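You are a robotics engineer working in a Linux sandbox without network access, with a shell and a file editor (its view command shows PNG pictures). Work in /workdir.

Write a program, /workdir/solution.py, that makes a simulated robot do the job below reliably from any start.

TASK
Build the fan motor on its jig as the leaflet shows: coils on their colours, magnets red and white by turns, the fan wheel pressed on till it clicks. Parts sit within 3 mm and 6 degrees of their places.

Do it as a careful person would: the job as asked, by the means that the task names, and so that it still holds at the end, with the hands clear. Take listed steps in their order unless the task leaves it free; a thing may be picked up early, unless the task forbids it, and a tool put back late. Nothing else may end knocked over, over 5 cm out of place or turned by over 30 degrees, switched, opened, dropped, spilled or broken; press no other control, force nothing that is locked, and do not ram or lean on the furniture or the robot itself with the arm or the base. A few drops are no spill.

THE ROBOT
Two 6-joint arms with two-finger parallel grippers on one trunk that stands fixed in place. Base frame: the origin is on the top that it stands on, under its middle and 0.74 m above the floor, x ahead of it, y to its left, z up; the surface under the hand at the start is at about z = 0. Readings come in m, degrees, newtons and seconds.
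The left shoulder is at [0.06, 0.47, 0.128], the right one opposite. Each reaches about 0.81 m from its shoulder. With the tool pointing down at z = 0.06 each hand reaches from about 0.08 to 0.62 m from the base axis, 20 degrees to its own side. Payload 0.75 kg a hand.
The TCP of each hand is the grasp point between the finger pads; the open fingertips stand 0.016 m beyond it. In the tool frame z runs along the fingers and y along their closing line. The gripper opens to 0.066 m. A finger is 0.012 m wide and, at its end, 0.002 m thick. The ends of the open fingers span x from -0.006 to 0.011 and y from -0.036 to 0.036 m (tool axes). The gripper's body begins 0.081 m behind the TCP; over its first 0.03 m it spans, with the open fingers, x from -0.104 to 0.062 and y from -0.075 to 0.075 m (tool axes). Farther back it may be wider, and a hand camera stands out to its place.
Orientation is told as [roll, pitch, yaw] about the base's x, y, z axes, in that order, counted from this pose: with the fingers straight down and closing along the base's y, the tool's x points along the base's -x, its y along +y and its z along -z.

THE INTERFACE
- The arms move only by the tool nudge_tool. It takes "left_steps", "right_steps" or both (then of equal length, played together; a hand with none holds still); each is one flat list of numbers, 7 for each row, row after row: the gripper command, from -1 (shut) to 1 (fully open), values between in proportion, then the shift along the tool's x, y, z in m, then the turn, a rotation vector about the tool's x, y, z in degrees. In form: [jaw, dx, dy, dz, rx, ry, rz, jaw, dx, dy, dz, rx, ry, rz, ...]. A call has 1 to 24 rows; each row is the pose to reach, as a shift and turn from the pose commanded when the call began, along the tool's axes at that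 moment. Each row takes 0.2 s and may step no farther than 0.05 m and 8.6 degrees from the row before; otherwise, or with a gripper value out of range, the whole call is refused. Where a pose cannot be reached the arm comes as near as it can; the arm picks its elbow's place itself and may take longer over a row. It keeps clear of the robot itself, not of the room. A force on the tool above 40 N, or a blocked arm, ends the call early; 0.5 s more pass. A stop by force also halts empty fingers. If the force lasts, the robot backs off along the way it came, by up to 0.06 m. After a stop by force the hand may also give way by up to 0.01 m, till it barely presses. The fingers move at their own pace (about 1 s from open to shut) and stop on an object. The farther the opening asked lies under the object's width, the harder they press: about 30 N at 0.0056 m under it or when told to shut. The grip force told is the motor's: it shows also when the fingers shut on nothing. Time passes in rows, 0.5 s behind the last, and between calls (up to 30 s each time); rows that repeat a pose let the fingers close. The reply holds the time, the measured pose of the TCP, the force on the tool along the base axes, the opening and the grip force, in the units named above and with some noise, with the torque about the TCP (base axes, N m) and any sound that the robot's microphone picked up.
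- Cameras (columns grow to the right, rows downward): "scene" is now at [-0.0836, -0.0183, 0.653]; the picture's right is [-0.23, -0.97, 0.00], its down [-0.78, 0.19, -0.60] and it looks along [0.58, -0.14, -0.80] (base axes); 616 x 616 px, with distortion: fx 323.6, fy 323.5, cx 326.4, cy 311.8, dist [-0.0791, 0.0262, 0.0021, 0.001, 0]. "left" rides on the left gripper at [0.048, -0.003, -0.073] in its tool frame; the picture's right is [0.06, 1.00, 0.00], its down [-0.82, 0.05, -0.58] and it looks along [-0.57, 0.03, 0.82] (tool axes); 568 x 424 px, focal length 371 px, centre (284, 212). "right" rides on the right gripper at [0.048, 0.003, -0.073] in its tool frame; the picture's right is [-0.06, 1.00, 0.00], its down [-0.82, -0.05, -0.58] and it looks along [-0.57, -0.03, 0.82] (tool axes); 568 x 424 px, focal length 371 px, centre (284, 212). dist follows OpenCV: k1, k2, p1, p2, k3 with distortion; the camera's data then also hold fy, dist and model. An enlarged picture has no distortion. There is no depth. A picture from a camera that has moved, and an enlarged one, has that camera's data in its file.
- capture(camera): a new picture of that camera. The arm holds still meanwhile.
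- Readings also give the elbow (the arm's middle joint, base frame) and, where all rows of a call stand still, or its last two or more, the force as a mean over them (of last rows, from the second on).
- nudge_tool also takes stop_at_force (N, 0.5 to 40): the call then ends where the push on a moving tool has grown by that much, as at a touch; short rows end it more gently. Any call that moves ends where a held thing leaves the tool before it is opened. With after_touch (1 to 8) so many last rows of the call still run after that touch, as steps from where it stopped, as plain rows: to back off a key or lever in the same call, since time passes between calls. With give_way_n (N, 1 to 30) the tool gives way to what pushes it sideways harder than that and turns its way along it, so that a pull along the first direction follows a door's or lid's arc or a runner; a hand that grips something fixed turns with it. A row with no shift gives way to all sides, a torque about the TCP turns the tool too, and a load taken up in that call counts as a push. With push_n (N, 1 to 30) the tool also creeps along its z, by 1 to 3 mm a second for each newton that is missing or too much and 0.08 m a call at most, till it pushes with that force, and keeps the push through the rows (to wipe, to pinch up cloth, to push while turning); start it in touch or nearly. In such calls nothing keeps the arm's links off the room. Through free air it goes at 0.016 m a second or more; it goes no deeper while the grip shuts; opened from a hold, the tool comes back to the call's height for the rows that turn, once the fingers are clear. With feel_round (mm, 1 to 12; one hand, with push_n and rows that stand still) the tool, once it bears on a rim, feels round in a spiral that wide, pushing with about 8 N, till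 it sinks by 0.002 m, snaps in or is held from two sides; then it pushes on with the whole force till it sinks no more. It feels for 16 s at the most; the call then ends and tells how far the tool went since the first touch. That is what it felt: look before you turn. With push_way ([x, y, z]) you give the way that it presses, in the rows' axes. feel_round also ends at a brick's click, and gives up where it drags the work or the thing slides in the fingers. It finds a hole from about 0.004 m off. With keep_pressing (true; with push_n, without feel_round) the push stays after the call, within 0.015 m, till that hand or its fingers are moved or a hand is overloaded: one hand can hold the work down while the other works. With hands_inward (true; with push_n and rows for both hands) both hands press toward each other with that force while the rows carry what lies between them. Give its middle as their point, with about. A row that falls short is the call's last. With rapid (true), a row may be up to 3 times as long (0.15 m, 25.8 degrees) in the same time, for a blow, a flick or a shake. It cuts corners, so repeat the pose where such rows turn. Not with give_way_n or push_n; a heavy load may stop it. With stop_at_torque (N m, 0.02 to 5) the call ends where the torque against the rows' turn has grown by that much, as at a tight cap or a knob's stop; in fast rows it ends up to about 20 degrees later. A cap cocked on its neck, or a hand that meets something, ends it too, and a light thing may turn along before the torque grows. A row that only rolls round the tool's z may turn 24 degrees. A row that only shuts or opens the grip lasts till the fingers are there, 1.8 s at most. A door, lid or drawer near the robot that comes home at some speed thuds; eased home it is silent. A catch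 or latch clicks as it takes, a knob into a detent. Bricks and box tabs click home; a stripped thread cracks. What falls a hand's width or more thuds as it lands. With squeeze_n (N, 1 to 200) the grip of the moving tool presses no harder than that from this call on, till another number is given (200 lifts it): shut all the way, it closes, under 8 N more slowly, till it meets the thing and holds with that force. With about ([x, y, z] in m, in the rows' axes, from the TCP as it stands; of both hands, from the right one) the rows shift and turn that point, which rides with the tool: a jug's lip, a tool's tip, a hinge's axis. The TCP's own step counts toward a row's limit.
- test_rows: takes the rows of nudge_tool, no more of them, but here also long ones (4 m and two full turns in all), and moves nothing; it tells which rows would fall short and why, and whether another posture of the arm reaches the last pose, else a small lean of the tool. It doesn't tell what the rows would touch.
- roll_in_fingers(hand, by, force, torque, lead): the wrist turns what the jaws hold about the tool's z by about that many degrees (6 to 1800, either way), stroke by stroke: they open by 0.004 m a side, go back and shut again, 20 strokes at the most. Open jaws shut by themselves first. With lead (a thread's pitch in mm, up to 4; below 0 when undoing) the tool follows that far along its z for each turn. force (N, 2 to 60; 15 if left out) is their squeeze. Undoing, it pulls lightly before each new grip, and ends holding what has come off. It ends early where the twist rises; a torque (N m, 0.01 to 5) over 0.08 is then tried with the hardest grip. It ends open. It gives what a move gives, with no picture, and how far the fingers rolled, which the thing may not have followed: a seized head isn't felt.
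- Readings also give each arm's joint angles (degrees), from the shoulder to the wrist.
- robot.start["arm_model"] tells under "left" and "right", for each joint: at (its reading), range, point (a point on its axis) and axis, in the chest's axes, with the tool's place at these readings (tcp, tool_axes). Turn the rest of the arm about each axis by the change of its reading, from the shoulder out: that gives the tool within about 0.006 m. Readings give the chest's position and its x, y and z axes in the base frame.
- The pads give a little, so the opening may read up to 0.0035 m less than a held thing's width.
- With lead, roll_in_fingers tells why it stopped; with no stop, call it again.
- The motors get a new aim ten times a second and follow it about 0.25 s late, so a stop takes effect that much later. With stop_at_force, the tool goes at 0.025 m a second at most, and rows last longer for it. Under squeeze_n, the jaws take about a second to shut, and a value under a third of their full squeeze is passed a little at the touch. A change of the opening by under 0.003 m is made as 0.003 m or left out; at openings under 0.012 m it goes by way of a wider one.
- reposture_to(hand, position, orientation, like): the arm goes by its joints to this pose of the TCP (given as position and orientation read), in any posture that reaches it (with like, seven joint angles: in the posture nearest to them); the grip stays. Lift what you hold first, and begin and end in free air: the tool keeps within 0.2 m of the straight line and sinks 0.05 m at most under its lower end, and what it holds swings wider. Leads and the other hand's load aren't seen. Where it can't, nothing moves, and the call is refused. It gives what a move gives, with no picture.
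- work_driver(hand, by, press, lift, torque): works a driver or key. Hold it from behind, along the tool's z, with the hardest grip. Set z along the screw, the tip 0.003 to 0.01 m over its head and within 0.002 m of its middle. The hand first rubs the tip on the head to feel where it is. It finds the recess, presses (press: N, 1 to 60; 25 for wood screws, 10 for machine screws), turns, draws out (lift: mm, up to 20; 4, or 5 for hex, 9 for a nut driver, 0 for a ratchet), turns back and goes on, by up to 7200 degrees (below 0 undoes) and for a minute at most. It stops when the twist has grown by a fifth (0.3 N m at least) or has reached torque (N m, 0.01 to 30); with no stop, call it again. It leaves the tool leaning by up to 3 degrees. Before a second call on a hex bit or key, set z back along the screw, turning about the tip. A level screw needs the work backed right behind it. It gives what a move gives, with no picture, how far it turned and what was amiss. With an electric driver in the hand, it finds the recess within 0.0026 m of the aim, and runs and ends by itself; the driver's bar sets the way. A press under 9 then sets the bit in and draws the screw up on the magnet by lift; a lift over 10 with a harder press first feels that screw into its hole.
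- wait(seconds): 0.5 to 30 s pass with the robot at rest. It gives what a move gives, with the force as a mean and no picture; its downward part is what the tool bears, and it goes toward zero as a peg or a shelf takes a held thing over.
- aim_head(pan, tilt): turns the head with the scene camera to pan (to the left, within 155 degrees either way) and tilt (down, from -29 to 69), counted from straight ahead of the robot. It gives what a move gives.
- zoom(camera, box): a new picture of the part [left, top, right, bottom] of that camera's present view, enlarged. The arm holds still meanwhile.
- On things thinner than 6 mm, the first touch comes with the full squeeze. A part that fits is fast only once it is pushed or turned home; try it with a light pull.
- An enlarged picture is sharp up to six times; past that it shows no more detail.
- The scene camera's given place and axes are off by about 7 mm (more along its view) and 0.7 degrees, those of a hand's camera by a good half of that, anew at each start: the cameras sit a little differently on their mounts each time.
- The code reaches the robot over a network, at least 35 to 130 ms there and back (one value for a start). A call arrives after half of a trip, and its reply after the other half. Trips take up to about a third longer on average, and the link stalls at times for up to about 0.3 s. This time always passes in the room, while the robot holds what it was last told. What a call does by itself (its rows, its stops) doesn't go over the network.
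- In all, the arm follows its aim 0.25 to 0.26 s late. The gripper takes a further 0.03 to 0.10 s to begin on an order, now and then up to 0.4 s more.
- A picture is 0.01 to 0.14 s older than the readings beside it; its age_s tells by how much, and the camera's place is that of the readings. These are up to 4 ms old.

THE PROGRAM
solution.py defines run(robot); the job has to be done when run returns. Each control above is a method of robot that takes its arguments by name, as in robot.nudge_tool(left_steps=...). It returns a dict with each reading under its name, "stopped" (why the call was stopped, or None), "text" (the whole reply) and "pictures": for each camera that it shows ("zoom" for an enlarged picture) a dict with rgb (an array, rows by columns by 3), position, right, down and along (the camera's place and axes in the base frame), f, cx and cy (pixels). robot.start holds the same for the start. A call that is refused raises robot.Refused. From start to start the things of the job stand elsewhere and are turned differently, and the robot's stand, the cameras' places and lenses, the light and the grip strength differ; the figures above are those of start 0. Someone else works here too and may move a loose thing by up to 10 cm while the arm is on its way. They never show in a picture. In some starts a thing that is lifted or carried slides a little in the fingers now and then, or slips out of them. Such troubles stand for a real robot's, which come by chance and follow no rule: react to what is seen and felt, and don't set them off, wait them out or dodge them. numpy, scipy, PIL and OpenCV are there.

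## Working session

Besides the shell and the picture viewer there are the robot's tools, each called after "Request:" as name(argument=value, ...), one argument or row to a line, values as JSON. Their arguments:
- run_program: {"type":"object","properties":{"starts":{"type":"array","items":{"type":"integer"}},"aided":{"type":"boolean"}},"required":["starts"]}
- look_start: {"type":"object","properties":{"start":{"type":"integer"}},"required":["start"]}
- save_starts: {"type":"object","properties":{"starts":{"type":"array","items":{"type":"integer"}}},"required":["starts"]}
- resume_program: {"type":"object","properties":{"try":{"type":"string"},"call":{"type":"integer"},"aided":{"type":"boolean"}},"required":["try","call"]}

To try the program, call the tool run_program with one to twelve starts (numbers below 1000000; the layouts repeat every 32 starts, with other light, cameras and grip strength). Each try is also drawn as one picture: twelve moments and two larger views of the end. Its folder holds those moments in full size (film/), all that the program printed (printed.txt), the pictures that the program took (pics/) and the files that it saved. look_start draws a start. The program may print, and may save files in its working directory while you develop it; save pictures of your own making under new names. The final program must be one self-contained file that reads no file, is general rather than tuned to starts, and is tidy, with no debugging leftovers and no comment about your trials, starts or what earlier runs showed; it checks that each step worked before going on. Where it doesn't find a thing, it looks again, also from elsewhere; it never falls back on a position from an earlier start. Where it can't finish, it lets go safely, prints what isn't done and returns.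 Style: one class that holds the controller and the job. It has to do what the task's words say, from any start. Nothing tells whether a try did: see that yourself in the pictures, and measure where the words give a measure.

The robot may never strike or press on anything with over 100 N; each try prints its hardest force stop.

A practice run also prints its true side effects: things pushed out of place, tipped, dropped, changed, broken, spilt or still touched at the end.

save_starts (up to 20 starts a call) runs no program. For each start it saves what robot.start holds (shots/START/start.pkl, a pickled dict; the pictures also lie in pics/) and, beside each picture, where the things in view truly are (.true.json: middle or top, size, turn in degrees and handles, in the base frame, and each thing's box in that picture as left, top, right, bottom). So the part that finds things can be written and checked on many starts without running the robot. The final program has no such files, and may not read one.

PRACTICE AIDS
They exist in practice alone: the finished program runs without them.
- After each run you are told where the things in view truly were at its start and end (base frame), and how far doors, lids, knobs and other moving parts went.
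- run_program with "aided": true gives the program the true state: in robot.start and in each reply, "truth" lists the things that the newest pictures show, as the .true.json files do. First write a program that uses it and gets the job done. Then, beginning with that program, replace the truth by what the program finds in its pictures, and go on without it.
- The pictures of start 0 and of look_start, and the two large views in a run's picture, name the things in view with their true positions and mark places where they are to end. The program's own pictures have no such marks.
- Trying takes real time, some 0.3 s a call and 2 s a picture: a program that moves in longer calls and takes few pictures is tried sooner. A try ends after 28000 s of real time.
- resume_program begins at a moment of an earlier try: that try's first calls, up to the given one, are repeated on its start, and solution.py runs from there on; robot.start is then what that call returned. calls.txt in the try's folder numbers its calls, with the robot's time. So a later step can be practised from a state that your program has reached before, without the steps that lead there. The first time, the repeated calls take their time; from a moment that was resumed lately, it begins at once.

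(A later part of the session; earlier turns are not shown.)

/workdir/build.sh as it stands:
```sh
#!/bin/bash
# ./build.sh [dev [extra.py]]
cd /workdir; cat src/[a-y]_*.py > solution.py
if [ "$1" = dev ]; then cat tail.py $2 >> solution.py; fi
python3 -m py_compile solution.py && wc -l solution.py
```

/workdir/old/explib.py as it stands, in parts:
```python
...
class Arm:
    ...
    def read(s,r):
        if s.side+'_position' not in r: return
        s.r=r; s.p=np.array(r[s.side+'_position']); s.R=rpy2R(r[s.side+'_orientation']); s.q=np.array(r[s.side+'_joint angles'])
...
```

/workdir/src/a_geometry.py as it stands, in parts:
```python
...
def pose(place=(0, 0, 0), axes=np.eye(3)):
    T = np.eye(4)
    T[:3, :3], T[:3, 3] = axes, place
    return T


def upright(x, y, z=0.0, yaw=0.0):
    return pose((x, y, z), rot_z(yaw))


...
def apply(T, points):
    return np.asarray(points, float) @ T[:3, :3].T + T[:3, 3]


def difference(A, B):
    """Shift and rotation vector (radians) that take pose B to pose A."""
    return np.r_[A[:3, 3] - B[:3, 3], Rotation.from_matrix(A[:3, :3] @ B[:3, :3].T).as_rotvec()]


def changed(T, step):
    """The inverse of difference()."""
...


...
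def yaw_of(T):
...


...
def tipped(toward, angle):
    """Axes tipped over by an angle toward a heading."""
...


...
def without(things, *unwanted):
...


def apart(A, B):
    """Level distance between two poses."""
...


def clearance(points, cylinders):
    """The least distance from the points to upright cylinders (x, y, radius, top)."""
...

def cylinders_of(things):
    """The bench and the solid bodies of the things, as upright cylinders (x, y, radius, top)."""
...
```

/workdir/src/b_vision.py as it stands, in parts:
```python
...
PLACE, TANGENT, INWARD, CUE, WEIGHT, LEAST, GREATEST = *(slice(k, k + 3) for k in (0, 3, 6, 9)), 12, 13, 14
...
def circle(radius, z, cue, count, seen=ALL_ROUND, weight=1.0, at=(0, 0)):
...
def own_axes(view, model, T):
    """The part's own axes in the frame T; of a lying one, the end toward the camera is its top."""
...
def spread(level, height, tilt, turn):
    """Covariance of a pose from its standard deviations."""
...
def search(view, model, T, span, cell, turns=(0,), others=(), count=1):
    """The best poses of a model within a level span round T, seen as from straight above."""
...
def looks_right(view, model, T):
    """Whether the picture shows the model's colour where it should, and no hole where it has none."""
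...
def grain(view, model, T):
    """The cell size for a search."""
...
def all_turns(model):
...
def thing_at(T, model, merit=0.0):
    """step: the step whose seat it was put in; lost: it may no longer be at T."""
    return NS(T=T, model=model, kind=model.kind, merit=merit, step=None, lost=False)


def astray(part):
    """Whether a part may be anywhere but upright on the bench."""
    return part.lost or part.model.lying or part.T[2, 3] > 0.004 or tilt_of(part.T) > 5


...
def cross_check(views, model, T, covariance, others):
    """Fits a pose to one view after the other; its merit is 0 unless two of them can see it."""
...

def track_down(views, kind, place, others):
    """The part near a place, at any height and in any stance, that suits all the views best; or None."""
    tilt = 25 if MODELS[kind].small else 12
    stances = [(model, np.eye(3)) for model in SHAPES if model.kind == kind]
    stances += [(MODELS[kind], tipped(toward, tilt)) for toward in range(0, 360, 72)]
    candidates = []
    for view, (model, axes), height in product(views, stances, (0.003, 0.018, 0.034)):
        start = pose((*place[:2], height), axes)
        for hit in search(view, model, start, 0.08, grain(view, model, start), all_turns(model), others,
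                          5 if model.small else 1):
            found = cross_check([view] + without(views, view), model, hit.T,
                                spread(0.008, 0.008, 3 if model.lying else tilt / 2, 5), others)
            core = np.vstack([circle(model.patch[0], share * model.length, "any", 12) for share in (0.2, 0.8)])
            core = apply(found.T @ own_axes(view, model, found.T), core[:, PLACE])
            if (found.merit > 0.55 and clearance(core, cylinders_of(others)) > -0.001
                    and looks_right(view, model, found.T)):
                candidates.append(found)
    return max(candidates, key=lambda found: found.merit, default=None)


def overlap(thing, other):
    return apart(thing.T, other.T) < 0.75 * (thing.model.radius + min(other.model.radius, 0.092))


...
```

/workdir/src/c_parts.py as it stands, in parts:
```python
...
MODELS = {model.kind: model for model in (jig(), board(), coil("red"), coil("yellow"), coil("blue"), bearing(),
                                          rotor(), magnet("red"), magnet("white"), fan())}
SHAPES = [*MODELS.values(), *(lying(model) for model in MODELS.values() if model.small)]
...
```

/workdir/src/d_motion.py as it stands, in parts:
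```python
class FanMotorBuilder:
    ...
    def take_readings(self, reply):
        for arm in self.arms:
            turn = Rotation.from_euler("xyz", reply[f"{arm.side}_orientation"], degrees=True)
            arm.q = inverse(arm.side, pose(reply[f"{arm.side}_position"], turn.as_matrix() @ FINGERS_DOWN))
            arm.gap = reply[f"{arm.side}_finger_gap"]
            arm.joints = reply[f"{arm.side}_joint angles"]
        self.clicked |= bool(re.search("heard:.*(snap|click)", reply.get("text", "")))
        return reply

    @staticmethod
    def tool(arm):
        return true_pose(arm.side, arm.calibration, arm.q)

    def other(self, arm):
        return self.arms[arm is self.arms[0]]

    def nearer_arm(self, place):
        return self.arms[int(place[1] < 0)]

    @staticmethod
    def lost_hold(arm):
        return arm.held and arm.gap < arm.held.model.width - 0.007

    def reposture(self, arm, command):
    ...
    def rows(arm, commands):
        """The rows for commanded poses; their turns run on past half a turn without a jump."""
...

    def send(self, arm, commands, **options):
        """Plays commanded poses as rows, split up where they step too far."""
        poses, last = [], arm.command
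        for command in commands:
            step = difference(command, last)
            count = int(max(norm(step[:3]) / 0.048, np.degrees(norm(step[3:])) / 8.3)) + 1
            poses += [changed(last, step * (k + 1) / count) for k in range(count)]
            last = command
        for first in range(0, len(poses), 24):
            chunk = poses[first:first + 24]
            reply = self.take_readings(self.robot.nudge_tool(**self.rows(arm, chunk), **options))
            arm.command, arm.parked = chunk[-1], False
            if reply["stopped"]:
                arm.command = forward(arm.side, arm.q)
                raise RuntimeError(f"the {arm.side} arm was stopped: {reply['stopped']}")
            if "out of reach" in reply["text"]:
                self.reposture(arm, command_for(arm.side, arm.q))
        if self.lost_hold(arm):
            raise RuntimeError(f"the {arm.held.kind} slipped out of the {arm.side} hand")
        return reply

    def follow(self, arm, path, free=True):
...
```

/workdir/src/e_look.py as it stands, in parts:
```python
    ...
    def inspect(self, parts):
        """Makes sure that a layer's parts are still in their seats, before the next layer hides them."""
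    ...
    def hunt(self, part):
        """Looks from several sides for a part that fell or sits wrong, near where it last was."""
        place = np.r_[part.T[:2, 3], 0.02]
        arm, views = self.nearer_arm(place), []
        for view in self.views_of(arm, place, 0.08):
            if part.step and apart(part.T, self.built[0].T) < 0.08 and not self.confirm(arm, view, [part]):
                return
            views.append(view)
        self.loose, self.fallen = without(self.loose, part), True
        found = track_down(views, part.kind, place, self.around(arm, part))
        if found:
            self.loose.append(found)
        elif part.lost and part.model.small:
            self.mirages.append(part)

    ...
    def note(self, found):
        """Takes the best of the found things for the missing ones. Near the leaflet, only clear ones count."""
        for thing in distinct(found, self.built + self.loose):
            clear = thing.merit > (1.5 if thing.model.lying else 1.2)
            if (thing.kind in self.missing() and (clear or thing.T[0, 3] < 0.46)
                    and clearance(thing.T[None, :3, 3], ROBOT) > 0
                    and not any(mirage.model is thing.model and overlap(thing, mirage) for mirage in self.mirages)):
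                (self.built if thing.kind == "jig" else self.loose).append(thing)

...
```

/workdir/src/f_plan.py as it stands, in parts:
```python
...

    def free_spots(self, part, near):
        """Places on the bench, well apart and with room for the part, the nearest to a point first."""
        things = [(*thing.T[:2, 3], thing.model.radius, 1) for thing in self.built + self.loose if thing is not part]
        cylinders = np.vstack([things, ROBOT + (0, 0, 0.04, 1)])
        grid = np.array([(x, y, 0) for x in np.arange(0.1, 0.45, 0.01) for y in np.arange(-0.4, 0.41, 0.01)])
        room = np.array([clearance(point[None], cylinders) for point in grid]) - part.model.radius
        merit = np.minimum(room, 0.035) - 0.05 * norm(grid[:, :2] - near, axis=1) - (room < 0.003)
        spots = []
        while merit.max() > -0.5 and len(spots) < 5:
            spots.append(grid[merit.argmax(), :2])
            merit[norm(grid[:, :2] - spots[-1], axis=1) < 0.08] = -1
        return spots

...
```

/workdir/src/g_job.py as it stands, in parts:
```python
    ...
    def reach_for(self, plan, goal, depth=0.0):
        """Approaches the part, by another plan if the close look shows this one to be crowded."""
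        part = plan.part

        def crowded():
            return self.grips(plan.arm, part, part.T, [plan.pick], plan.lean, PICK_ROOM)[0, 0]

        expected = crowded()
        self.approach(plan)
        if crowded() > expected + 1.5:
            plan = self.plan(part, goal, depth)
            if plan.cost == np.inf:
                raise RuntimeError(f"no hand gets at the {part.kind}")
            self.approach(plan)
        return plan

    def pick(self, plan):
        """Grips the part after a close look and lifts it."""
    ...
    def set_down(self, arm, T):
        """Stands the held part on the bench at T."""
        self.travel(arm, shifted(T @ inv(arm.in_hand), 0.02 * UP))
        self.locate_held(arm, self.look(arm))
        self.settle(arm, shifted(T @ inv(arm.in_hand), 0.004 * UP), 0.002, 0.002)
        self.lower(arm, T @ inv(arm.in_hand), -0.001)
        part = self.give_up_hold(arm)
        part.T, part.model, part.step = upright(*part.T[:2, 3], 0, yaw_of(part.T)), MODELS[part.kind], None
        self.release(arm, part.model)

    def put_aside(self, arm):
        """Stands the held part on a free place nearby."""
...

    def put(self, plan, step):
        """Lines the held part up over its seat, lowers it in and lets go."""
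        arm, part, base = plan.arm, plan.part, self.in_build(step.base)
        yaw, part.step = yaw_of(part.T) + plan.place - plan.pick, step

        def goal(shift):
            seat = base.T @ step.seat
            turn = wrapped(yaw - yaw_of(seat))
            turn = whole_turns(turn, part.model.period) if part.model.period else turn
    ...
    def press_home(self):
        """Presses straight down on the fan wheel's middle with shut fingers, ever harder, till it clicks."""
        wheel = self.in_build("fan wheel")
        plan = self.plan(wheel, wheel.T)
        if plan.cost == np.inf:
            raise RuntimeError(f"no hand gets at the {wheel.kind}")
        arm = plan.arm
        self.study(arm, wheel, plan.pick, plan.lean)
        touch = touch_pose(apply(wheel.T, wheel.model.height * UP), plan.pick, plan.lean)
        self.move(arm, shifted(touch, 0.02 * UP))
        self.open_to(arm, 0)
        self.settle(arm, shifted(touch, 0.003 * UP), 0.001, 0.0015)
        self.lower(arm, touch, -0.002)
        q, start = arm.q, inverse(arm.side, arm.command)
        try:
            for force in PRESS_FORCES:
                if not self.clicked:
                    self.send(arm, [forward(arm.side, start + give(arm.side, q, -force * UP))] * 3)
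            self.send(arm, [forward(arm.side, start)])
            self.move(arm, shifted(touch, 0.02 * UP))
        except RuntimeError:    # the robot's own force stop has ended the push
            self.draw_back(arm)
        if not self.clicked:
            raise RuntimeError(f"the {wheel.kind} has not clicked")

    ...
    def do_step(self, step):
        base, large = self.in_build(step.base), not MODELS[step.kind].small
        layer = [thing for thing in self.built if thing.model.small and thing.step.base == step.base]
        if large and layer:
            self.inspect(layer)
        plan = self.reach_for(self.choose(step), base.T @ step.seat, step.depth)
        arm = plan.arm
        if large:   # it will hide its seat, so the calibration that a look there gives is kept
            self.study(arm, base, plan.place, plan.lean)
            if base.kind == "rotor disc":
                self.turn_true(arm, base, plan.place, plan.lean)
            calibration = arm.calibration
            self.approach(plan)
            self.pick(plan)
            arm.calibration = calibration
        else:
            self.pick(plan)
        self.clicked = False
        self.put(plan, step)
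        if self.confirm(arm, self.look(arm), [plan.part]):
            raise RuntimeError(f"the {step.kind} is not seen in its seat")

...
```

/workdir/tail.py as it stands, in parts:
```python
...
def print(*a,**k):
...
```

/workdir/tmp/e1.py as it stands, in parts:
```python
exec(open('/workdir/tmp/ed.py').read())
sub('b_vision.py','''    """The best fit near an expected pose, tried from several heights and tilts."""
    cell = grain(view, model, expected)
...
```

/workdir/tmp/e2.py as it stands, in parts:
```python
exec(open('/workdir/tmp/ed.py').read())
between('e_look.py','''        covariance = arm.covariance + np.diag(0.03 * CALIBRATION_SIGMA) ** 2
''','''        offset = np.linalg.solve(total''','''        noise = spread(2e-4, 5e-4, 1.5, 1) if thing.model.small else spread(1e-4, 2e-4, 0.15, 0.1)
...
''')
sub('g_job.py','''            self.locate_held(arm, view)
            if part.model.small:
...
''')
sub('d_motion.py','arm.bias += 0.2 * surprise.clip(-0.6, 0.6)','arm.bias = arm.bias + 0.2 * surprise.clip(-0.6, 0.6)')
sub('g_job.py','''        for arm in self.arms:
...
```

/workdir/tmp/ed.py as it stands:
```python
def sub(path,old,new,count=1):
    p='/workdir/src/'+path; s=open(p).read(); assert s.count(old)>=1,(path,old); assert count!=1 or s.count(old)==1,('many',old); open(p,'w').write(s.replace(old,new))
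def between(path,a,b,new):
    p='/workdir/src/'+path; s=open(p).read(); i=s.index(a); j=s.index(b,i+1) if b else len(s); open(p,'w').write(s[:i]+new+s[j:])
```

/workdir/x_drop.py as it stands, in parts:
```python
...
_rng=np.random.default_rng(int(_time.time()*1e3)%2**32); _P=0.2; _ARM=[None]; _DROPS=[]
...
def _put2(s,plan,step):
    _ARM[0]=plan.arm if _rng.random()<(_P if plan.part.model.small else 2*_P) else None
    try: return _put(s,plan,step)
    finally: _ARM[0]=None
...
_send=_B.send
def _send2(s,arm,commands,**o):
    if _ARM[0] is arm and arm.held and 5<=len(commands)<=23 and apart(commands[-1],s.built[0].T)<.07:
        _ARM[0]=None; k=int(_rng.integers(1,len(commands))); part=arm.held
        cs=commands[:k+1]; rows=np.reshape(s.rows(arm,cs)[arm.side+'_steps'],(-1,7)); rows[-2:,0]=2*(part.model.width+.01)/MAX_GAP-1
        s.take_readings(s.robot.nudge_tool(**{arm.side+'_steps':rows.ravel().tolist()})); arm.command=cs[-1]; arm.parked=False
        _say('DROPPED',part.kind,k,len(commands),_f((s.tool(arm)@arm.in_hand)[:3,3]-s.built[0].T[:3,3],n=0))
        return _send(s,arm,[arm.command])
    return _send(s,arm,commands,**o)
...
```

```bash
cd /workdir && grep -A40 "^#447 Traceback" runs/031_start203/log.txt | grep "File" | tail -4;  grep -A40 "^#853 Traceback" runs/031_start168/log.txt | grep "File" | tail -3; grep -A50 "^#718 Traceback" runs/031_start169/log.txt | grep "File" | tail -4; for f in runs/02[5-9]_*/log.txt runs/03*/log.txt; do grep -H -B7 "TEXT.*held thing left" $f | cut -c6-150 | grep -v "from_head\|locate_loose" ; done
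```

```text
  File "solution.py", line 1652, in _send2
  File "solution.py", line 1562, in call
  File "solution.py", line 1562, in call
  File "solution.py", line 797, in send
  File "solution.py", line 1562, in call
025_start35/log.txt-#656    lock locate_built stator board s0.36 n39 [-0.5 -0.5 -0.3] [-0.1 -0.0 -0.1]
025_start35/log.txt-#659 PICK rotor disc right [119 -198 0] cost 0.0 lean 0 pick 70 place 78 lift 0 t=635
025_start35/log.txt-#664    settle 3 [-0.0 0.1 -1.1]
025_start35/log.txt-#665    gap 0.0 -> 29.1 [0.7 0.2 0.9]
025_start35/log.txt-#667    lock locate_held rotor disc s0.90 n135 [-0.1 -0.3 0.7] [0.4 -0.2 0.6]
025_start35/log.txt:#669   TEXT nudge_tool stopped in row 3 (right hand): the held thing left the tool; the commanded pose is now the measured on
026_start33/log.txt-#210 SEATED red coil [301.9 -42.4 16.6] 0 [([0.303, -0.05, 0.025], [0.017, 0.033], 142.0, 0)]
026_start33/log.txt-#214 PICK red coil left [220 301 0] cost 4.3 lean 21 pick -50 place -90 lift 3 t=242
026_start33/log.txt-#221    settle 5 [0.2 -0.7 0.1]
026_start33/log.txt-#222    gap 0.0 -> 19.5 [0.7 -0.1 -0.6]
026_start33/log.txt-#224    lock locate_held red coil s0.88 n70 [-1.1 1.3 0.9] [-0.5 -0.1 -0.0]
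026_start33/log.txt:#226   TEXT nudge_tool stopped in row 8 (left hand): the held thing left the tool; the commanded pose is now the measured one
028_start105/log.txt-#232 SEATED red coil [297.5 11.9 16.9] 0 [([0.302, 0.001, 0.025], [0.017, 0.033], -131.0, 0)]
028_start105/log.txt-#235 PICK red coil left [439 457 -0] cost 2.0 lean 15 pick 0 place -90 lift 3 t=381
028_start105/log.txt-#240    settle 3 [0.6 0.4 -0.2]
028_start105/log.txt-#241    gap 0.0 -> 19.2 [-0.0 -0.4 0.2]
028_start105/log.txt-#243    lock locate_held red coil s0.86 n69 [0.4 0.1 -0.6] [0.3 -0.2 0.0]
028_start105/log.txt:#245   TEXT nudge_tool stopped in row 4 (left hand): the held thing left the tool; the commanded pose is now the measured on
030_start168/log.txt-#661 TURNED 0 58.9 [([0.34, -0.1, 0.048], [0.035, 0.062], -31.0, 0)]
030_start168/log.txt-#663 PICK fan wheel right [390 -277 -0] cost 0.0 lean 0 pick 20 place 62 lift 0 t=898
030_start168/log.txt-#667    settle 2 [0.0 0.3 0.7]
030_start168/log.txt-#668    gap 0.0 -> 35.5 [-0.1 -0.3 -0.4]
030_start168/log.txt-#670    lock locate_held fan wheel s0.83 n69 [-0.0 0.1 0.3] [0.4 -0.0 0.2]
030_start168/log.txt:#671   TEXT nudge_tool stopped in row 4 (right hand): the held thing left the tool; the commanded pose is now the measured o
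030_start169/log.txt-#172    lock locate_held stator board s0.96 n154 [-1.4 -0.4 -1.5] [-1.2 6.4 2.7]
030_start169/log.txt-#177   TEXT nudge_tool stopped in row 1 (left hand): the force on the tool passed its limit at 40 N (the readings are from a
030_start169/log.txt-#177 PRINT Trouble: the left arm was stopped: stopped in row 1 (left hand): the force on the tool passed its limit at 40 N (
030_start169/log.txt-#177 FREE_HANDS [('left', 'stator board', 24.4), ('right', None, 66.1)]
030_start169/log.txt-#178 SETDOWN stator board [210 170]
030_start169/log.txt:#179   TEXT nudge_tool stopped in row 6 (left hand): the held thing left the tool; the commanded pose is now the measured on

030_start169/log.txt-#341    lock locate_held stator board s0.18 n27 [-1.5 -1.6 1.6] [3.2 -1.1 -2.8]
030_start169/log.txt-#341    lock locate_held stator board s0.98 n149 [0.5 -2.7 -1.0] [-3.5 4.0 -1.1]
030_start169/log.txt-#352 PRINT Trouble: the left hand does not get to its place.
030_start169/log.txt-#352 FREE_HANDS [('left', 'stator board', 21.5), ('right', None, 66.1)]
030_start169/log.txt-#353 SETDOWN stator board [210 170]
030_start169/log.txt:#355   TEXT nudge_tool stopped in row 3 (left hand): the held thing left the tool; the commanded pose is now the measured on
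030_start171/log.txt-#363 PICK rotor disc right [492 -278 0] cost 2.4 lean 27 pick 30 place 55 lift 0 t=506
030_start171/log.txt-#367    settle 2 [0.8 -0.4 0.7]
030_start171/log.txt-#368    gap 0.0 -> 28.9 [0.2 1.1 -1.0]
030_start171/log.txt-#370    lock locate_held rotor disc s0.08 n11 [2.7 0.8 4.4] [2.1 7.1 1.0]
030_start171/log.txt-#370    lock locate_held rotor disc s0.17 n24 [-3.4 1.4 -7.2] [6.9 9.1 -7.1]
030_start171/log.txt:#371   TEXT nudge_tool stopped in row 1 (right hand): the held thing left the tool; the commanded pose is now the measured o
031_start168/log.txt-#43 PICK stator board left [517 140 0] cost 3.8 lean 27 pick 40 place -83 lift 0 t=70
031_start168/log.txt-#48    settle 3 [-0.7 -0.6 0.3]
031_start168/log.txt-#49    gap 0.0 -> 15.0 [0.0 -0.0 0.1]
031_start168/log.txt-#51    lock locate_held stator board s0.11 n15 [3.3 3.8 3.4] [0.9 2.1 -0.7]
031_start168/log.txt-#51    lock locate_held stator board s0.16 n25 [-3.7 3.5 -3.5] [8.0 9.7 -0.9]
031_start168/log.txt:#52   TEXT nudge_tool stopped in row 1 (left hand): the held thing left the tool; the commanded pose is now the measured one

031_start168/log.txt-#159    lock locate_built jig s0.77 n80 [0.3 0.2 -0.3] [-0.2 -0.0 -0.1]
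031_start168/log.txt-#161 PICK stator board right [431 -29 8] cost 1.2 lean 15 pick 60 place 15 lift 0 t=484
031_start168/log.txt-#166    settle 3 [-0.1 -0.1 -0.6]
031_start168/log.txt-#167    gap 0.0 -> 14.9 [-0.9 -0.4 0.3]
031_start168/log.txt-#169    lock locate_held stator board s0.94 n167 [1.4 2.4 -0.1] [0.4 -0.1 1.9]
031_start168/log.txt:#171   TEXT nudge_tool stopped in row 1 (right hand): the held thing left the tool; the commanded pose is now the measured o
031_start199/log.txt-#115    lock locate_built jig s0.95 n167 [0.4 0.2 -0.5] [0.0 0.0 0.1]
031_start199/log.txt-#117 PICK stator board left [324 103 20] cost 0.0 lean 0 pick -60 place -45 lift 0 t=335
031_start199/log.txt-#120    settle 1 [0.6 0.1 -0.3]
031_start199/log.txt-#121    gap 0.0 -> 14.8 [-0.1 0.3 1.0]
031_start199/log.txt:#122   TEXT nudge_tool stopped in row 3 (left hand): the held thing left the tool; the commanded pose is now the measured on
031_start203/log.txt-#79    lock locate_built jig s0.97 n109 [-0.3 0.0 -0.1] [-0.1 0.0 0.1]
031_start203/log.txt-#81 PICK stator board left [191 233 -0] cost 0.2 lean 0 pick -90 place -11 lift 0 t=228
031_start203/log.txt-#85    settle 2 [0.0 0.0 1.4]
031_start203/log.txt-#86    gap 0.0 -> 15.0 [-0.3 0.3 -0.2]
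031_start203/log.txt-#88    lock locate_held stator board s0.93 n156 [0.0 0.2 -0.0] [-0.1 -0.1 -0.0]
031_start203/log.txt:#90   TEXT nudge_tool stopped in row 6 (left hand): the held thing left the tool; the commanded pose is now the measured one
```

```bash
cd /workdir && grep -n "options" src/d_motion.py | head; grep -n "self.send(" src/*.py; cat tmp/th.py; cat > tmp/e4.py <<'E'
exec(open('/workdir/tmp/ed.py').read())
between('d_motion.py','    def send(self','            arm.command, arm.parked = chunk','''    def send(self, arm, commands):
        """Plays commanded poses as rows, split up where they step too far."""
        commands = list(commands)
        while commands:
            chunk, last = [], arm.command
            while commands and len(chunk) < 24:
                step = difference(commands[0], last)
                count = int(max(norm(step[:3]) / 0.048, np.degrees(norm(step[3:])) / 8.3)) + 1
                last = commands.pop(0) if count == 1 else changed(last, step / count)
                chunk.append(last)
            reply = self.take_readings(self.robot.nudge_tool(**self.rows(arm, chunk)))
''')
sub('d_motion.py','''slipped out of the {arm.side} hand")
        return reply
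''','''slipped out of the {arm.side} hand")
''')
sub('b_vision.py','''    """step: the step whose seat it was put in; lost: it may no longer be at T."""
    return NS(T=T, model=model, kind=model.kind, merit=merit, step=None, lost=False)''',
'''    """step: the step whose seat it was put in; lost: it may no longer be at T; fell: it lies as it landed."""
    return NS(T=T, model=model, kind=model.kind, merit=merit, step=None, lost=False, fell=False)''')
sub('b_vision.py','return part.lost or part.model.lying or','return part.lost or part.fell or part.model.lying or')
between('b_vision.py','def track_down(','def overlap(','''def track_down(views, kind, place, others):
    """The part near a place, at any height and in any stance, that suits all the views best; or None."""
    small = MODELS[kind].small
    stances = [(model, np.eye(3)) for model in SHAPES if model.kind == kind]
    stances += [(MODELS[kind], tipped(toward, tilt))
                for tilt in ((25,) if small else (12, 24)) for toward in range(0, 360, 72 if tilt != 24 else 45)]
    candidates = []
    for view, (model, axes), height in product(views, stances, (0.003, 0.018, 0.034)):
        start = pose((*place[:2], height), axes)
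        for hit in search(view, model, start, 0.08, grain(view, model, start), all_turns(model), others,
                          5 if small else 1):
            found = cross_check([view] + without(views, view), model, hit.T,
                                spread(0.008, 0.008, 3 if model.lying else 12 if small else 6, 5), others)
            core = np.vstack([circle(model.patch[0], share * model.length, "any", 12) for share in (0.2, 0.8)])
            room = clearance(apply(found.T @ own_axes(view, model, found.T), core[:, PLACE]), cylinders_of(others))
            if found.merit > 0.55 and -0.001 < room < 1.4 * model.radius and looks_right(view, model, found.T):
                candidates.append(found)
    return max(candidates, key=lambda found: found.merit, default=None)


''')
sub('e_look.py','''        if found:
            self.loose.append(found)
''','''        if found:
            found.fell = not part.lost or part.fell
            self.loose.append(found)
''')
sub('e_look.py','''Near the leaflet, only clear ones count."""''','''At the back and front, only clear ones count."""''')
sub('e_look.py','(clear or thing.T[0, 3] < 0.46)','(clear or 0 < thing.T[0, 3] < 0.46)')
sub('g_job.py','''        part.T, part.model, part.step = upright(*part.T[:2, 3], 0, yaw_of(part.T)), MODELS[part.kind], None
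''','''        vars(part).update(vars(thing_at(upright(*part.T[:2, 3], 0, yaw_of(part.T)), MODELS[part.kind])))
''')
E
python3 tmp/e4.py; ls -la runs/031_*/hunts.pkl runs/028*/hunts.pkl runs/030*/hunts.pkl
```

```text
88:    def send(self, arm, commands, **options):
98:            reply = self.take_readings(self.robot.nudge_tool(**self.rows(arm, chunk), **options))
src/d_motion.py:118:        self.send(arm, commands)
src/d_motion.py:196:        self.send(arm, [arm.command])
src/g_job.py:179:                    self.send(arm, [forward(arm.side, start + give(arm.side, q, -force * UP))] * 3)
src/g_job.py:180:            self.send(arm, [forward(arm.side, start)])
exec(open('/workdir/dev.py').read())
import re
for d in sorted(glob.glob(f'runs/{sys.argv[1]}*')):
    if not os.path.exists(d+'/hunts.pkl'): continue
    H=pickle.load(open(d+'/hunts.pkl','rb')); L=[l for l in open(d+'/log.txt') if 'TRUTH' in l or 'HUNTED' in l]
    for i,(vs,kind,place,others) in enumerate(H):
        views=[NS(**v,image=cv2.GaussianBlur(v['rgb'].astype(np.float32),(0,0),.7)) for v in vs]; t=time.time()
        f=track_down(views,kind,place,[NS(model=MODELS[k],T=T) for k,T in others])
        call=vs[-1]['call']; tl=[l for l in L if abs(int(l.split()[0][1:])-call)<=1]
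        tr=[(eval(a),b) for l in tl if 'TRUTH' in l for a,b in re.findall(r'\((\[.*?\]), (\d+)\)',l)]
        tr=sorted(tr,key=lambda a:norm(np.subtract(a[0][:2],place[:2] if f is None else f.T[:2,3])))[:1]
        print(d[5:],i,kind,len(views),place[:2]*1e3,'->',f and (f.T[:3,3]*1e3,'lying' if f.model.lying else '',int(tilt_of(f.T)),round(float(f.merit),2)),tr,'t%.0f'%(time.time()-t),flush=True)
-rw-r--r-- 1 agent agent 20245525 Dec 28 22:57 runs/028_start100/hunts.pkl
-rw-r--r-- 1 agent agent  8675221 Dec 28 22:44 runs/028_start101/hunts.pkl
-rw-r--r-- 1 agent agent  5786499 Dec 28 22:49 runs/028_start102/hunts.pkl
-rw-r--r-- 1 agent agent  8675831 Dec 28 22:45 runs/028_start105/hunts.pkl
-rw-r--r-- 1 agent agent  5785331 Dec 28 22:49 runs/028_start96/hunts.pkl
-rw-r--r-- 1 agent agent  2892083 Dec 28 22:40 runs/028_start97/hunts.pkl
-rw-r--r-- 1 agent agent  8675865 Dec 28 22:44 runs/028_start98/hunts.pkl
-rw-r--r-- 1 agent agent 17356101 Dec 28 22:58 runs/028_start99/hunts.pkl
-rw-r--r-- 1 agent agent  2891746 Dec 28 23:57 runs/030_start160/hunts.pkl
-rw-r--r-- 1 agent agent  2891391 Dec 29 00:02 runs/030_start161/hunts.pkl
-rw-r--r-- 1 agent agent  2891893 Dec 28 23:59 runs/030_start164/hunts.pkl
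-rw-r--r-- 1 agent agent  2891898 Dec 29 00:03 runs/030_start167/hunts.pkl
-rw-r--r-- 1 agent agent  2893615 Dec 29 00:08 runs/030_start168/hunts.pkl
-rw-r--r-- 1 agent agent  8675995 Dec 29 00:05 runs/030_start169/hunts.pkl
-rw-r--r-- 1 agent agent  2891556 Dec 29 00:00 runs/030_start170/hunts.pkl
-rw-r--r-- 1 agent agent  2891581 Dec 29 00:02 runs/030_start171/hunts.pkl
-rw-r--r-- 1 agent agent 17350068 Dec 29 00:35 runs/031_start168/hunts.pkl
-rw-r--r-- 1 agent agent 28928108 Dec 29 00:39 runs/031_start169/hunts.pkl
-rw-r--r-- 1 agent agent 11568531 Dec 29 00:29 runs/031_start195/hunts.pkl
-rw-r--r-- 1 agent agent 37596857 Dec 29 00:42 runs/031_start199/hunts.pkl
-rw-r--r-- 1 agent agent 31812132 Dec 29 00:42 runs/031_start203/hunts.pkl
-rw-r--r-- 1 agent agent 34703080 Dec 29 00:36 runs/031_start98/hunts.pkl
```

```bash
cd /workdir && cat > tmp/e5.py <<'E'
exec(open('/workdir/tmp/ed.py').read())
sub('b_vision.py','''    small = MODELS[kind].small
    stances = [(model, np.eye(3)) for model in SHAPES if model.kind == kind]
    stances += [(MODELS[kind], tipped(toward, tilt))
                for tilt in ((25,) if small else (12, 24)) for toward in range(0, 360, 72 if tilt != 24 else 45)]
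''','''    tilts = (25,) if MODELS[kind].small else (12, 24)
    stances = [(model, np.eye(3)) for model in SHAPES if model.kind == kind]
    stances += [(MODELS[kind], tipped(toward, tilt)) for tilt in tilts for toward in range(0, 360, 60)]
''')
sub('b_vision.py','5 if small else 1):\n            found = cross_check','5 if model.small else 1):\n            found = cross_check')
sub('b_vision.py','3 if model.lying else 12 if small else 6, 5)','3 if model.lying else tilts[0] / 2, 5)')
sub('g_job.py','''        vars(part).update(vars(thing_at(upright(*part.T[:2, 3], 0, yaw_of(part.T)), MODELS[part.kind])))
''','''        part.T, part.model = upright(*part.T[:2, 3], 0, yaw_of(part.T)), MODELS[part.kind]
        part.step, part.fell = None, False
''')
E
python3 tmp/e5.py; (python3 tmp/th.py 031_start169; python3 tmp/th.py 031_start98) > tmp/o0.txt 2>&1 & sleep 2; (python3 tmp/th.py 031_start203;  python3 tmp/th.py 031_start195) > tmp/o1.txt 2>&1; wait; cat tmp/o0.txt tmp/o1.txt
```

```text
031_start169 0 red coil 3 [ 356.77   69.74] -> None [([0.303, 0.0, 0.025], '0')] t7
031_start169 1 red coil 3 [ 383.64   54.35] -> (array([ 394.29,  105.29,    1.28]), '', 0, 1.0) [] t10
031_start169 2 red coil 3 [ 379.54   27.70] -> (array([ 395.08,   90.30,    0.38]), '', 0, 0.95) [([0.393, 0.097, 0.008], '180')] t9
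031_start169 3 yellow coil 3 [ 325.40   72.17] -> (array([ 375.47,  140.63,    0.09]), 'lying', 0, 0.98) [([0.373, 0.149, 0.01], '90')] t11
031_start169 4 rotor disc 3 [287.38 -30.81] -> (array([230.09, -56.44,   6.82]), '', 7, 0.79) [([0.226, -0.049, 0.02], '7')] t24
031_start169 5 rotor disc 3 [325.79 -15.73] -> (array([262.60, -26.63,  18.23]), '', 21, 0.86) [([0.255, -0.021, 0.031], '21')] t22
031_start169 6 rotor disc 3 [342.73  -7.15] -> None [([0.255, -0.021, 0.031], '21')] t21
031_start169 7 rotor disc 3 [342.73  -7.15] -> None [([0.255, -0.021, 0.031], '21')] t20
031_start169 8 rotor disc 3 [342.73  -7.15] -> None [([0.255, -0.021, 0.031], '21')] t20
031_start169 9 rotor disc 3 [342.73  -7.15] -> None [([0.255, -0.021, 0.031], '21')] t20
031_start98 0 red coil 3 [ 299.74  117.36] -> (array([300.47, 172.56,  -0.39]), '', 0, 0.98) [([0.298, 0.164, 0.008], '0')] t10
031_start98 1 yellow coil 3 [ 264.32  293.84] -> (array([ 252.90,  349.79,    0.80]), '', 0, 0.99) [([0.251, 0.342, 0.008], '0')] t6
031_start98 2 yellow coil 3 [ 302.00  184.33] -> None [] t8
031_start98 3 rotor disc 3 [ 287.89   16.28] -> (array([ 237.05,   16.89,    6.14]), '', 7, 0.93) [([0.231, 0.008, 0.02], '8')] t23
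031_start98 4 rotor disc 3 [ 282.43   12.70] -> (array([ 236.73,   16.31,    6.17]), '', 7, 0.91) [([0.23, 0.008, 0.02], '7')] t23
031_start98 5 red magnet 3 [333.35 -48.22] -> (array([ 413.81, -138.17,    7.87]), '', 18, 0.63) [([0.414, -0.153, 0.007], '0')] t9
031_start98 6 red magnet 3 [ 407.27 -184.49] -> None [([0.372, 0.018, 0.045], '0')] t5
031_start98 7 white magnet 3 [ 334.97 -217.23] -> (array([ 344.81, -286.49,    1.13]), '', 1, 0.99) [([0.22, -0.302, 0.007], '0')] t7
031_start98 8 white magnet 3 [ 347.23 -163.43] -> (array([ 381.20, -233.82,    3.47]), '', 2, 0.93) [([0.22, -0.302, 0.007], '0')] t12
031_start98 9 white magnet 3 [-19.72  56.78] -> (array([-52.87,   8.07,  11.81]), 'lying', 0, 0.71) [([0.22, -0.302, 0.007], '0')] t5
031_start98 10 white magnet 3 [-57.26  50.14] -> (array([-69.32, 127.86,   7.85]), 'lying', 18, 0.75) [([0.22, -0.302, 0.007], '0')] t5
031_start98 11 white magnet 3 [-69.32 127.86] -> None [([0.22, -0.302, 0.007], '0')] t4
031_start203 0 stator board 3 [ 209.45  216.31] -> (array([190.79, 232.59,  -0.09]), '', 0, 0.96) [([0.189, 0.232, 0.017], '0')] t74
031_start203 1 stator board 3 [ 251.01  182.49] -> (array([ 226.92,  204.47,    6.85]), '', 7, 0.95) [([0.223, 0.206, 0.024], '7')] t69
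031_start203 2 yellow coil 3 [ 262.06  343.98] -> (array([ 247.22,  345.60,    1.25]), '', 0, 1.0) [([0.247, 0.346, 0.008], '180')] t6
031_start203 3 yellow coil 3 [ 271.66  292.06] -> None [([0.333, 0.497, 0.01], '90')] t5
031_start203 4 yellow coil 3 [ 337.04  136.94] -> (array([ 331.80,  197.24,    2.82]), '', 0, 0.91) [([0.331, 0.196, 0.008], '0')] t15
031_start203 5 rotor disc 3 [ 364.91   48.87] -> (array([389.52, -12.24,  11.40]), '', 13, 0.88) [([0.384, -0.017, 0.025], '13')] t24
031_start203 6 rotor disc 3 [ 351.22   82.97] -> (array([ 362.00,   26.14,   18.92]), '', 22, 0.8) [([0.359, 0.019, 0.032], '22')] t20
031_start203 7 red coil 3 [ 362.50   68.51] -> None [([0.359, 0.067, 0.025], '0')] t12
031_start203 8 red coil 3 [ 343.42  101.61] -> None [([0.359, 0.133, 0.025], '0')] t16
031_start203 9 red coil 3 [ 343.42  101.61] -> None [([0.359, 0.133, 0.025], '0')] t16
031_start203 10 red coil 3 [ 343.42  101.61] -> None [([0.359, 0.133, 0.025], '0')] t16
031_start195 0 red coil 3 [ 344.98   45.40] -> (array([418.47, 108.39,  -2.18]), 'lying', 1, 0.88) [([0.431, 0.092, 0.01], '90')] t7
031_start195 1 yellow coil 3 [ 352.31  275.04] -> None [([0.256, 0.246, 0.008], '0')] t5
031_start195 2 rotor disc 3 [211.47 -93.13] -> (array([ 168.80, -132.59,    6.35]), '', 7, 0.81) [([0.18, -0.148, 0.02], '7')] t23
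031_start195 3 red magnet 3 [ 314.54 -250.97] -> (array([ 342.75, -296.61,   -1.84]), '', 3, 0.99) [([0.165, -0.331, 0.007], '0')] t6
```

```bash
cd /workdir && cat > tmp/e6.py <<'E'
exec(open('/workdir/tmp/ed.py').read())
sub('b_vision.py','''        for hit in search(view, model, start, 0.08, grain(view, model, start), all_turns(model), others,
                          5 if model.small else 1):
''','''        for hit in search(view, model, start, span, grain(view, model, start), all_turns(model), others, count):
''')
sub('b_vision.py','''    tilts = (25,) if MODELS[kind].small else (12, 24)
''','''    tilts, span, count = ((25,), 0.08, 5) if MODELS[kind].small else ((12, 24), 0.11, 1)
''')
sub('f_plan.py','''    def free_spots(self''','''    @staticmethod
    def feasible(plan, part):
        if plan.cost == np.inf:
            raise RuntimeError(f"no hand has a way to handle the {part.kind}")
        return plan

    def free_spots(self''')
sub('g_job.py','''            plan = self.plan(part, goal, depth)
            if plan.cost == np.inf:
                raise RuntimeError(f"no hand gets at the {part.kind}")
''','''            plan = self.feasible(self.plan(part, goal, depth), part)
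''')
sub('g_job.py','''        if plan.cost == np.inf:
            raise RuntimeError(f"no hand gets at the lying {part.kind}")
''','''        self.feasible(plan, part)
''')
sub('g_job.py','''        plan = self.plan(wheel, wheel.T)
        if plan.cost == np.inf:
            raise RuntimeError(f"no hand gets at the {wheel.kind}")
''','''        plan = self.feasible(self.plan(wheel, wheel.T), wheel)
''')
sub('g_job.py','''        if plan.cost == np.inf:
            raise RuntimeError(f"no hand gets the {step.kind} to its place")
        return plan
''','''        return self.feasible(plan, parts[0])
''')
sub('g_job.py','''    def put(self, plan, step):''','''    def clear_away(self, part):
        """Lifts a part off the build, on which it fell or sits wrong, and sets it aside."""
        plan = self.reach_for(self.feasible(self.plan(part, part.T), part), part.T)
        self.pick(plan)
        self.put_aside(plan.arm)

    def put(self, plan, step):''')
sub('g_job.py','''        if large and layer:
            self.inspect(layer)
''','''        if large and layer:
            for part in self.loose:
                if part.kind == step.kind and apart(part.T, base.T) < part.model.radius + 0.05:
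                    self.clear_away(part)
            self.inspect(layer)
''')
E
python3 tmp/e6.py; python3 - <<'E'
s=open('/workdir/x_drop.py').read()
s=s.replace("_ARM[0]=plan.arm if _rng.random()<(_P if plan.part.model.small else 2*_P) else None",
"""k=plan.part.kind; p=0.12 if plan.part.model.small else (0.25 if 'board' in k else 0.8)
    _ARM[0]=plan.arm if _rng.random()<p and _DROPS.count(k)<1+(k=='fan wheel') else None""")
s=s.replace("_ARM[0]=None; k=int(_rng.integers(1,len(commands))); part=arm.held\n        cs=commands[:k+1];",
"_ARM[0]=None; part=arm.held; _DROPS.append(part.kind); k=int(_rng.integers(len(commands)//2+1,len(commands)))\n        _send(s,arm,commands[:k-1]); cs=commands[k-1:k+1];")
open('/workdir/x_drop.py','w').write(s); print(s)
E
./build.sh dev x_drop.py
```

```text
# dev only: lets go of the part at a random moment of the carry
_rng=np.random.default_rng(int(_time.time()*1e3)%2**32); _P=0.2; _ARM=[None]; _DROPS=[]
_put=_B.put
def _put2(s,plan,step):
    k=plan.part.kind; p=0.12 if plan.part.model.small else (0.25 if 'board' in k else 0.8)
    _ARM[0]=plan.arm if _rng.random()<p and _DROPS.count(k)<1+(k=='fan wheel') else None
    try: return _put(s,plan,step)
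    finally: _ARM[0]=None
_B.put=_put2
_send=_B.send
def _send2(s,arm,commands,**o):
    if _ARM[0] is arm and arm.held and 5<=len(commands)<=23 and apart(commands[-1],s.built[0].T)<.07:
        _ARM[0]=None; part=arm.held; _DROPS.append(part.kind); k=int(_rng.integers(len(commands)//2+1,len(commands)))
        _send(s,arm,commands[:k-1]); cs=commands[k-1:k+1]; rows=np.reshape(s.rows(arm,cs)[arm.side+'_steps'],(-1,7)); rows[-2:,0]=2*(part.model.width+.01)/MAX_GAP-1
        s.take_readings(s.robot.nudge_tool(**{arm.side+'_steps':rows.ravel().tolist()})); arm.command=cs[-1]; arm.parked=False
        _say('DROPPED',part.kind,k,len(commands),_f((s.tool(arm)@arm.in_hand)[:3,3]-s.built[0].T[:3,3],n=0))
        return _send(s,arm,[arm.command])
    return _send(s,arm,commands,**o)
_B.send=_send2
_hunt=_B.hunt
def _hunt2(s,part):
    _hunt(s,part)
    _say('  TRUTH',[(t['centre'],t.get('tilt')) for t in getattr(s.robot,'truth',[]) if part.kind.split()[-1] in t['name'] and part.kind.split()[0] in t['name']])
_B.hunt=_hunt2

1669 solution.py
```

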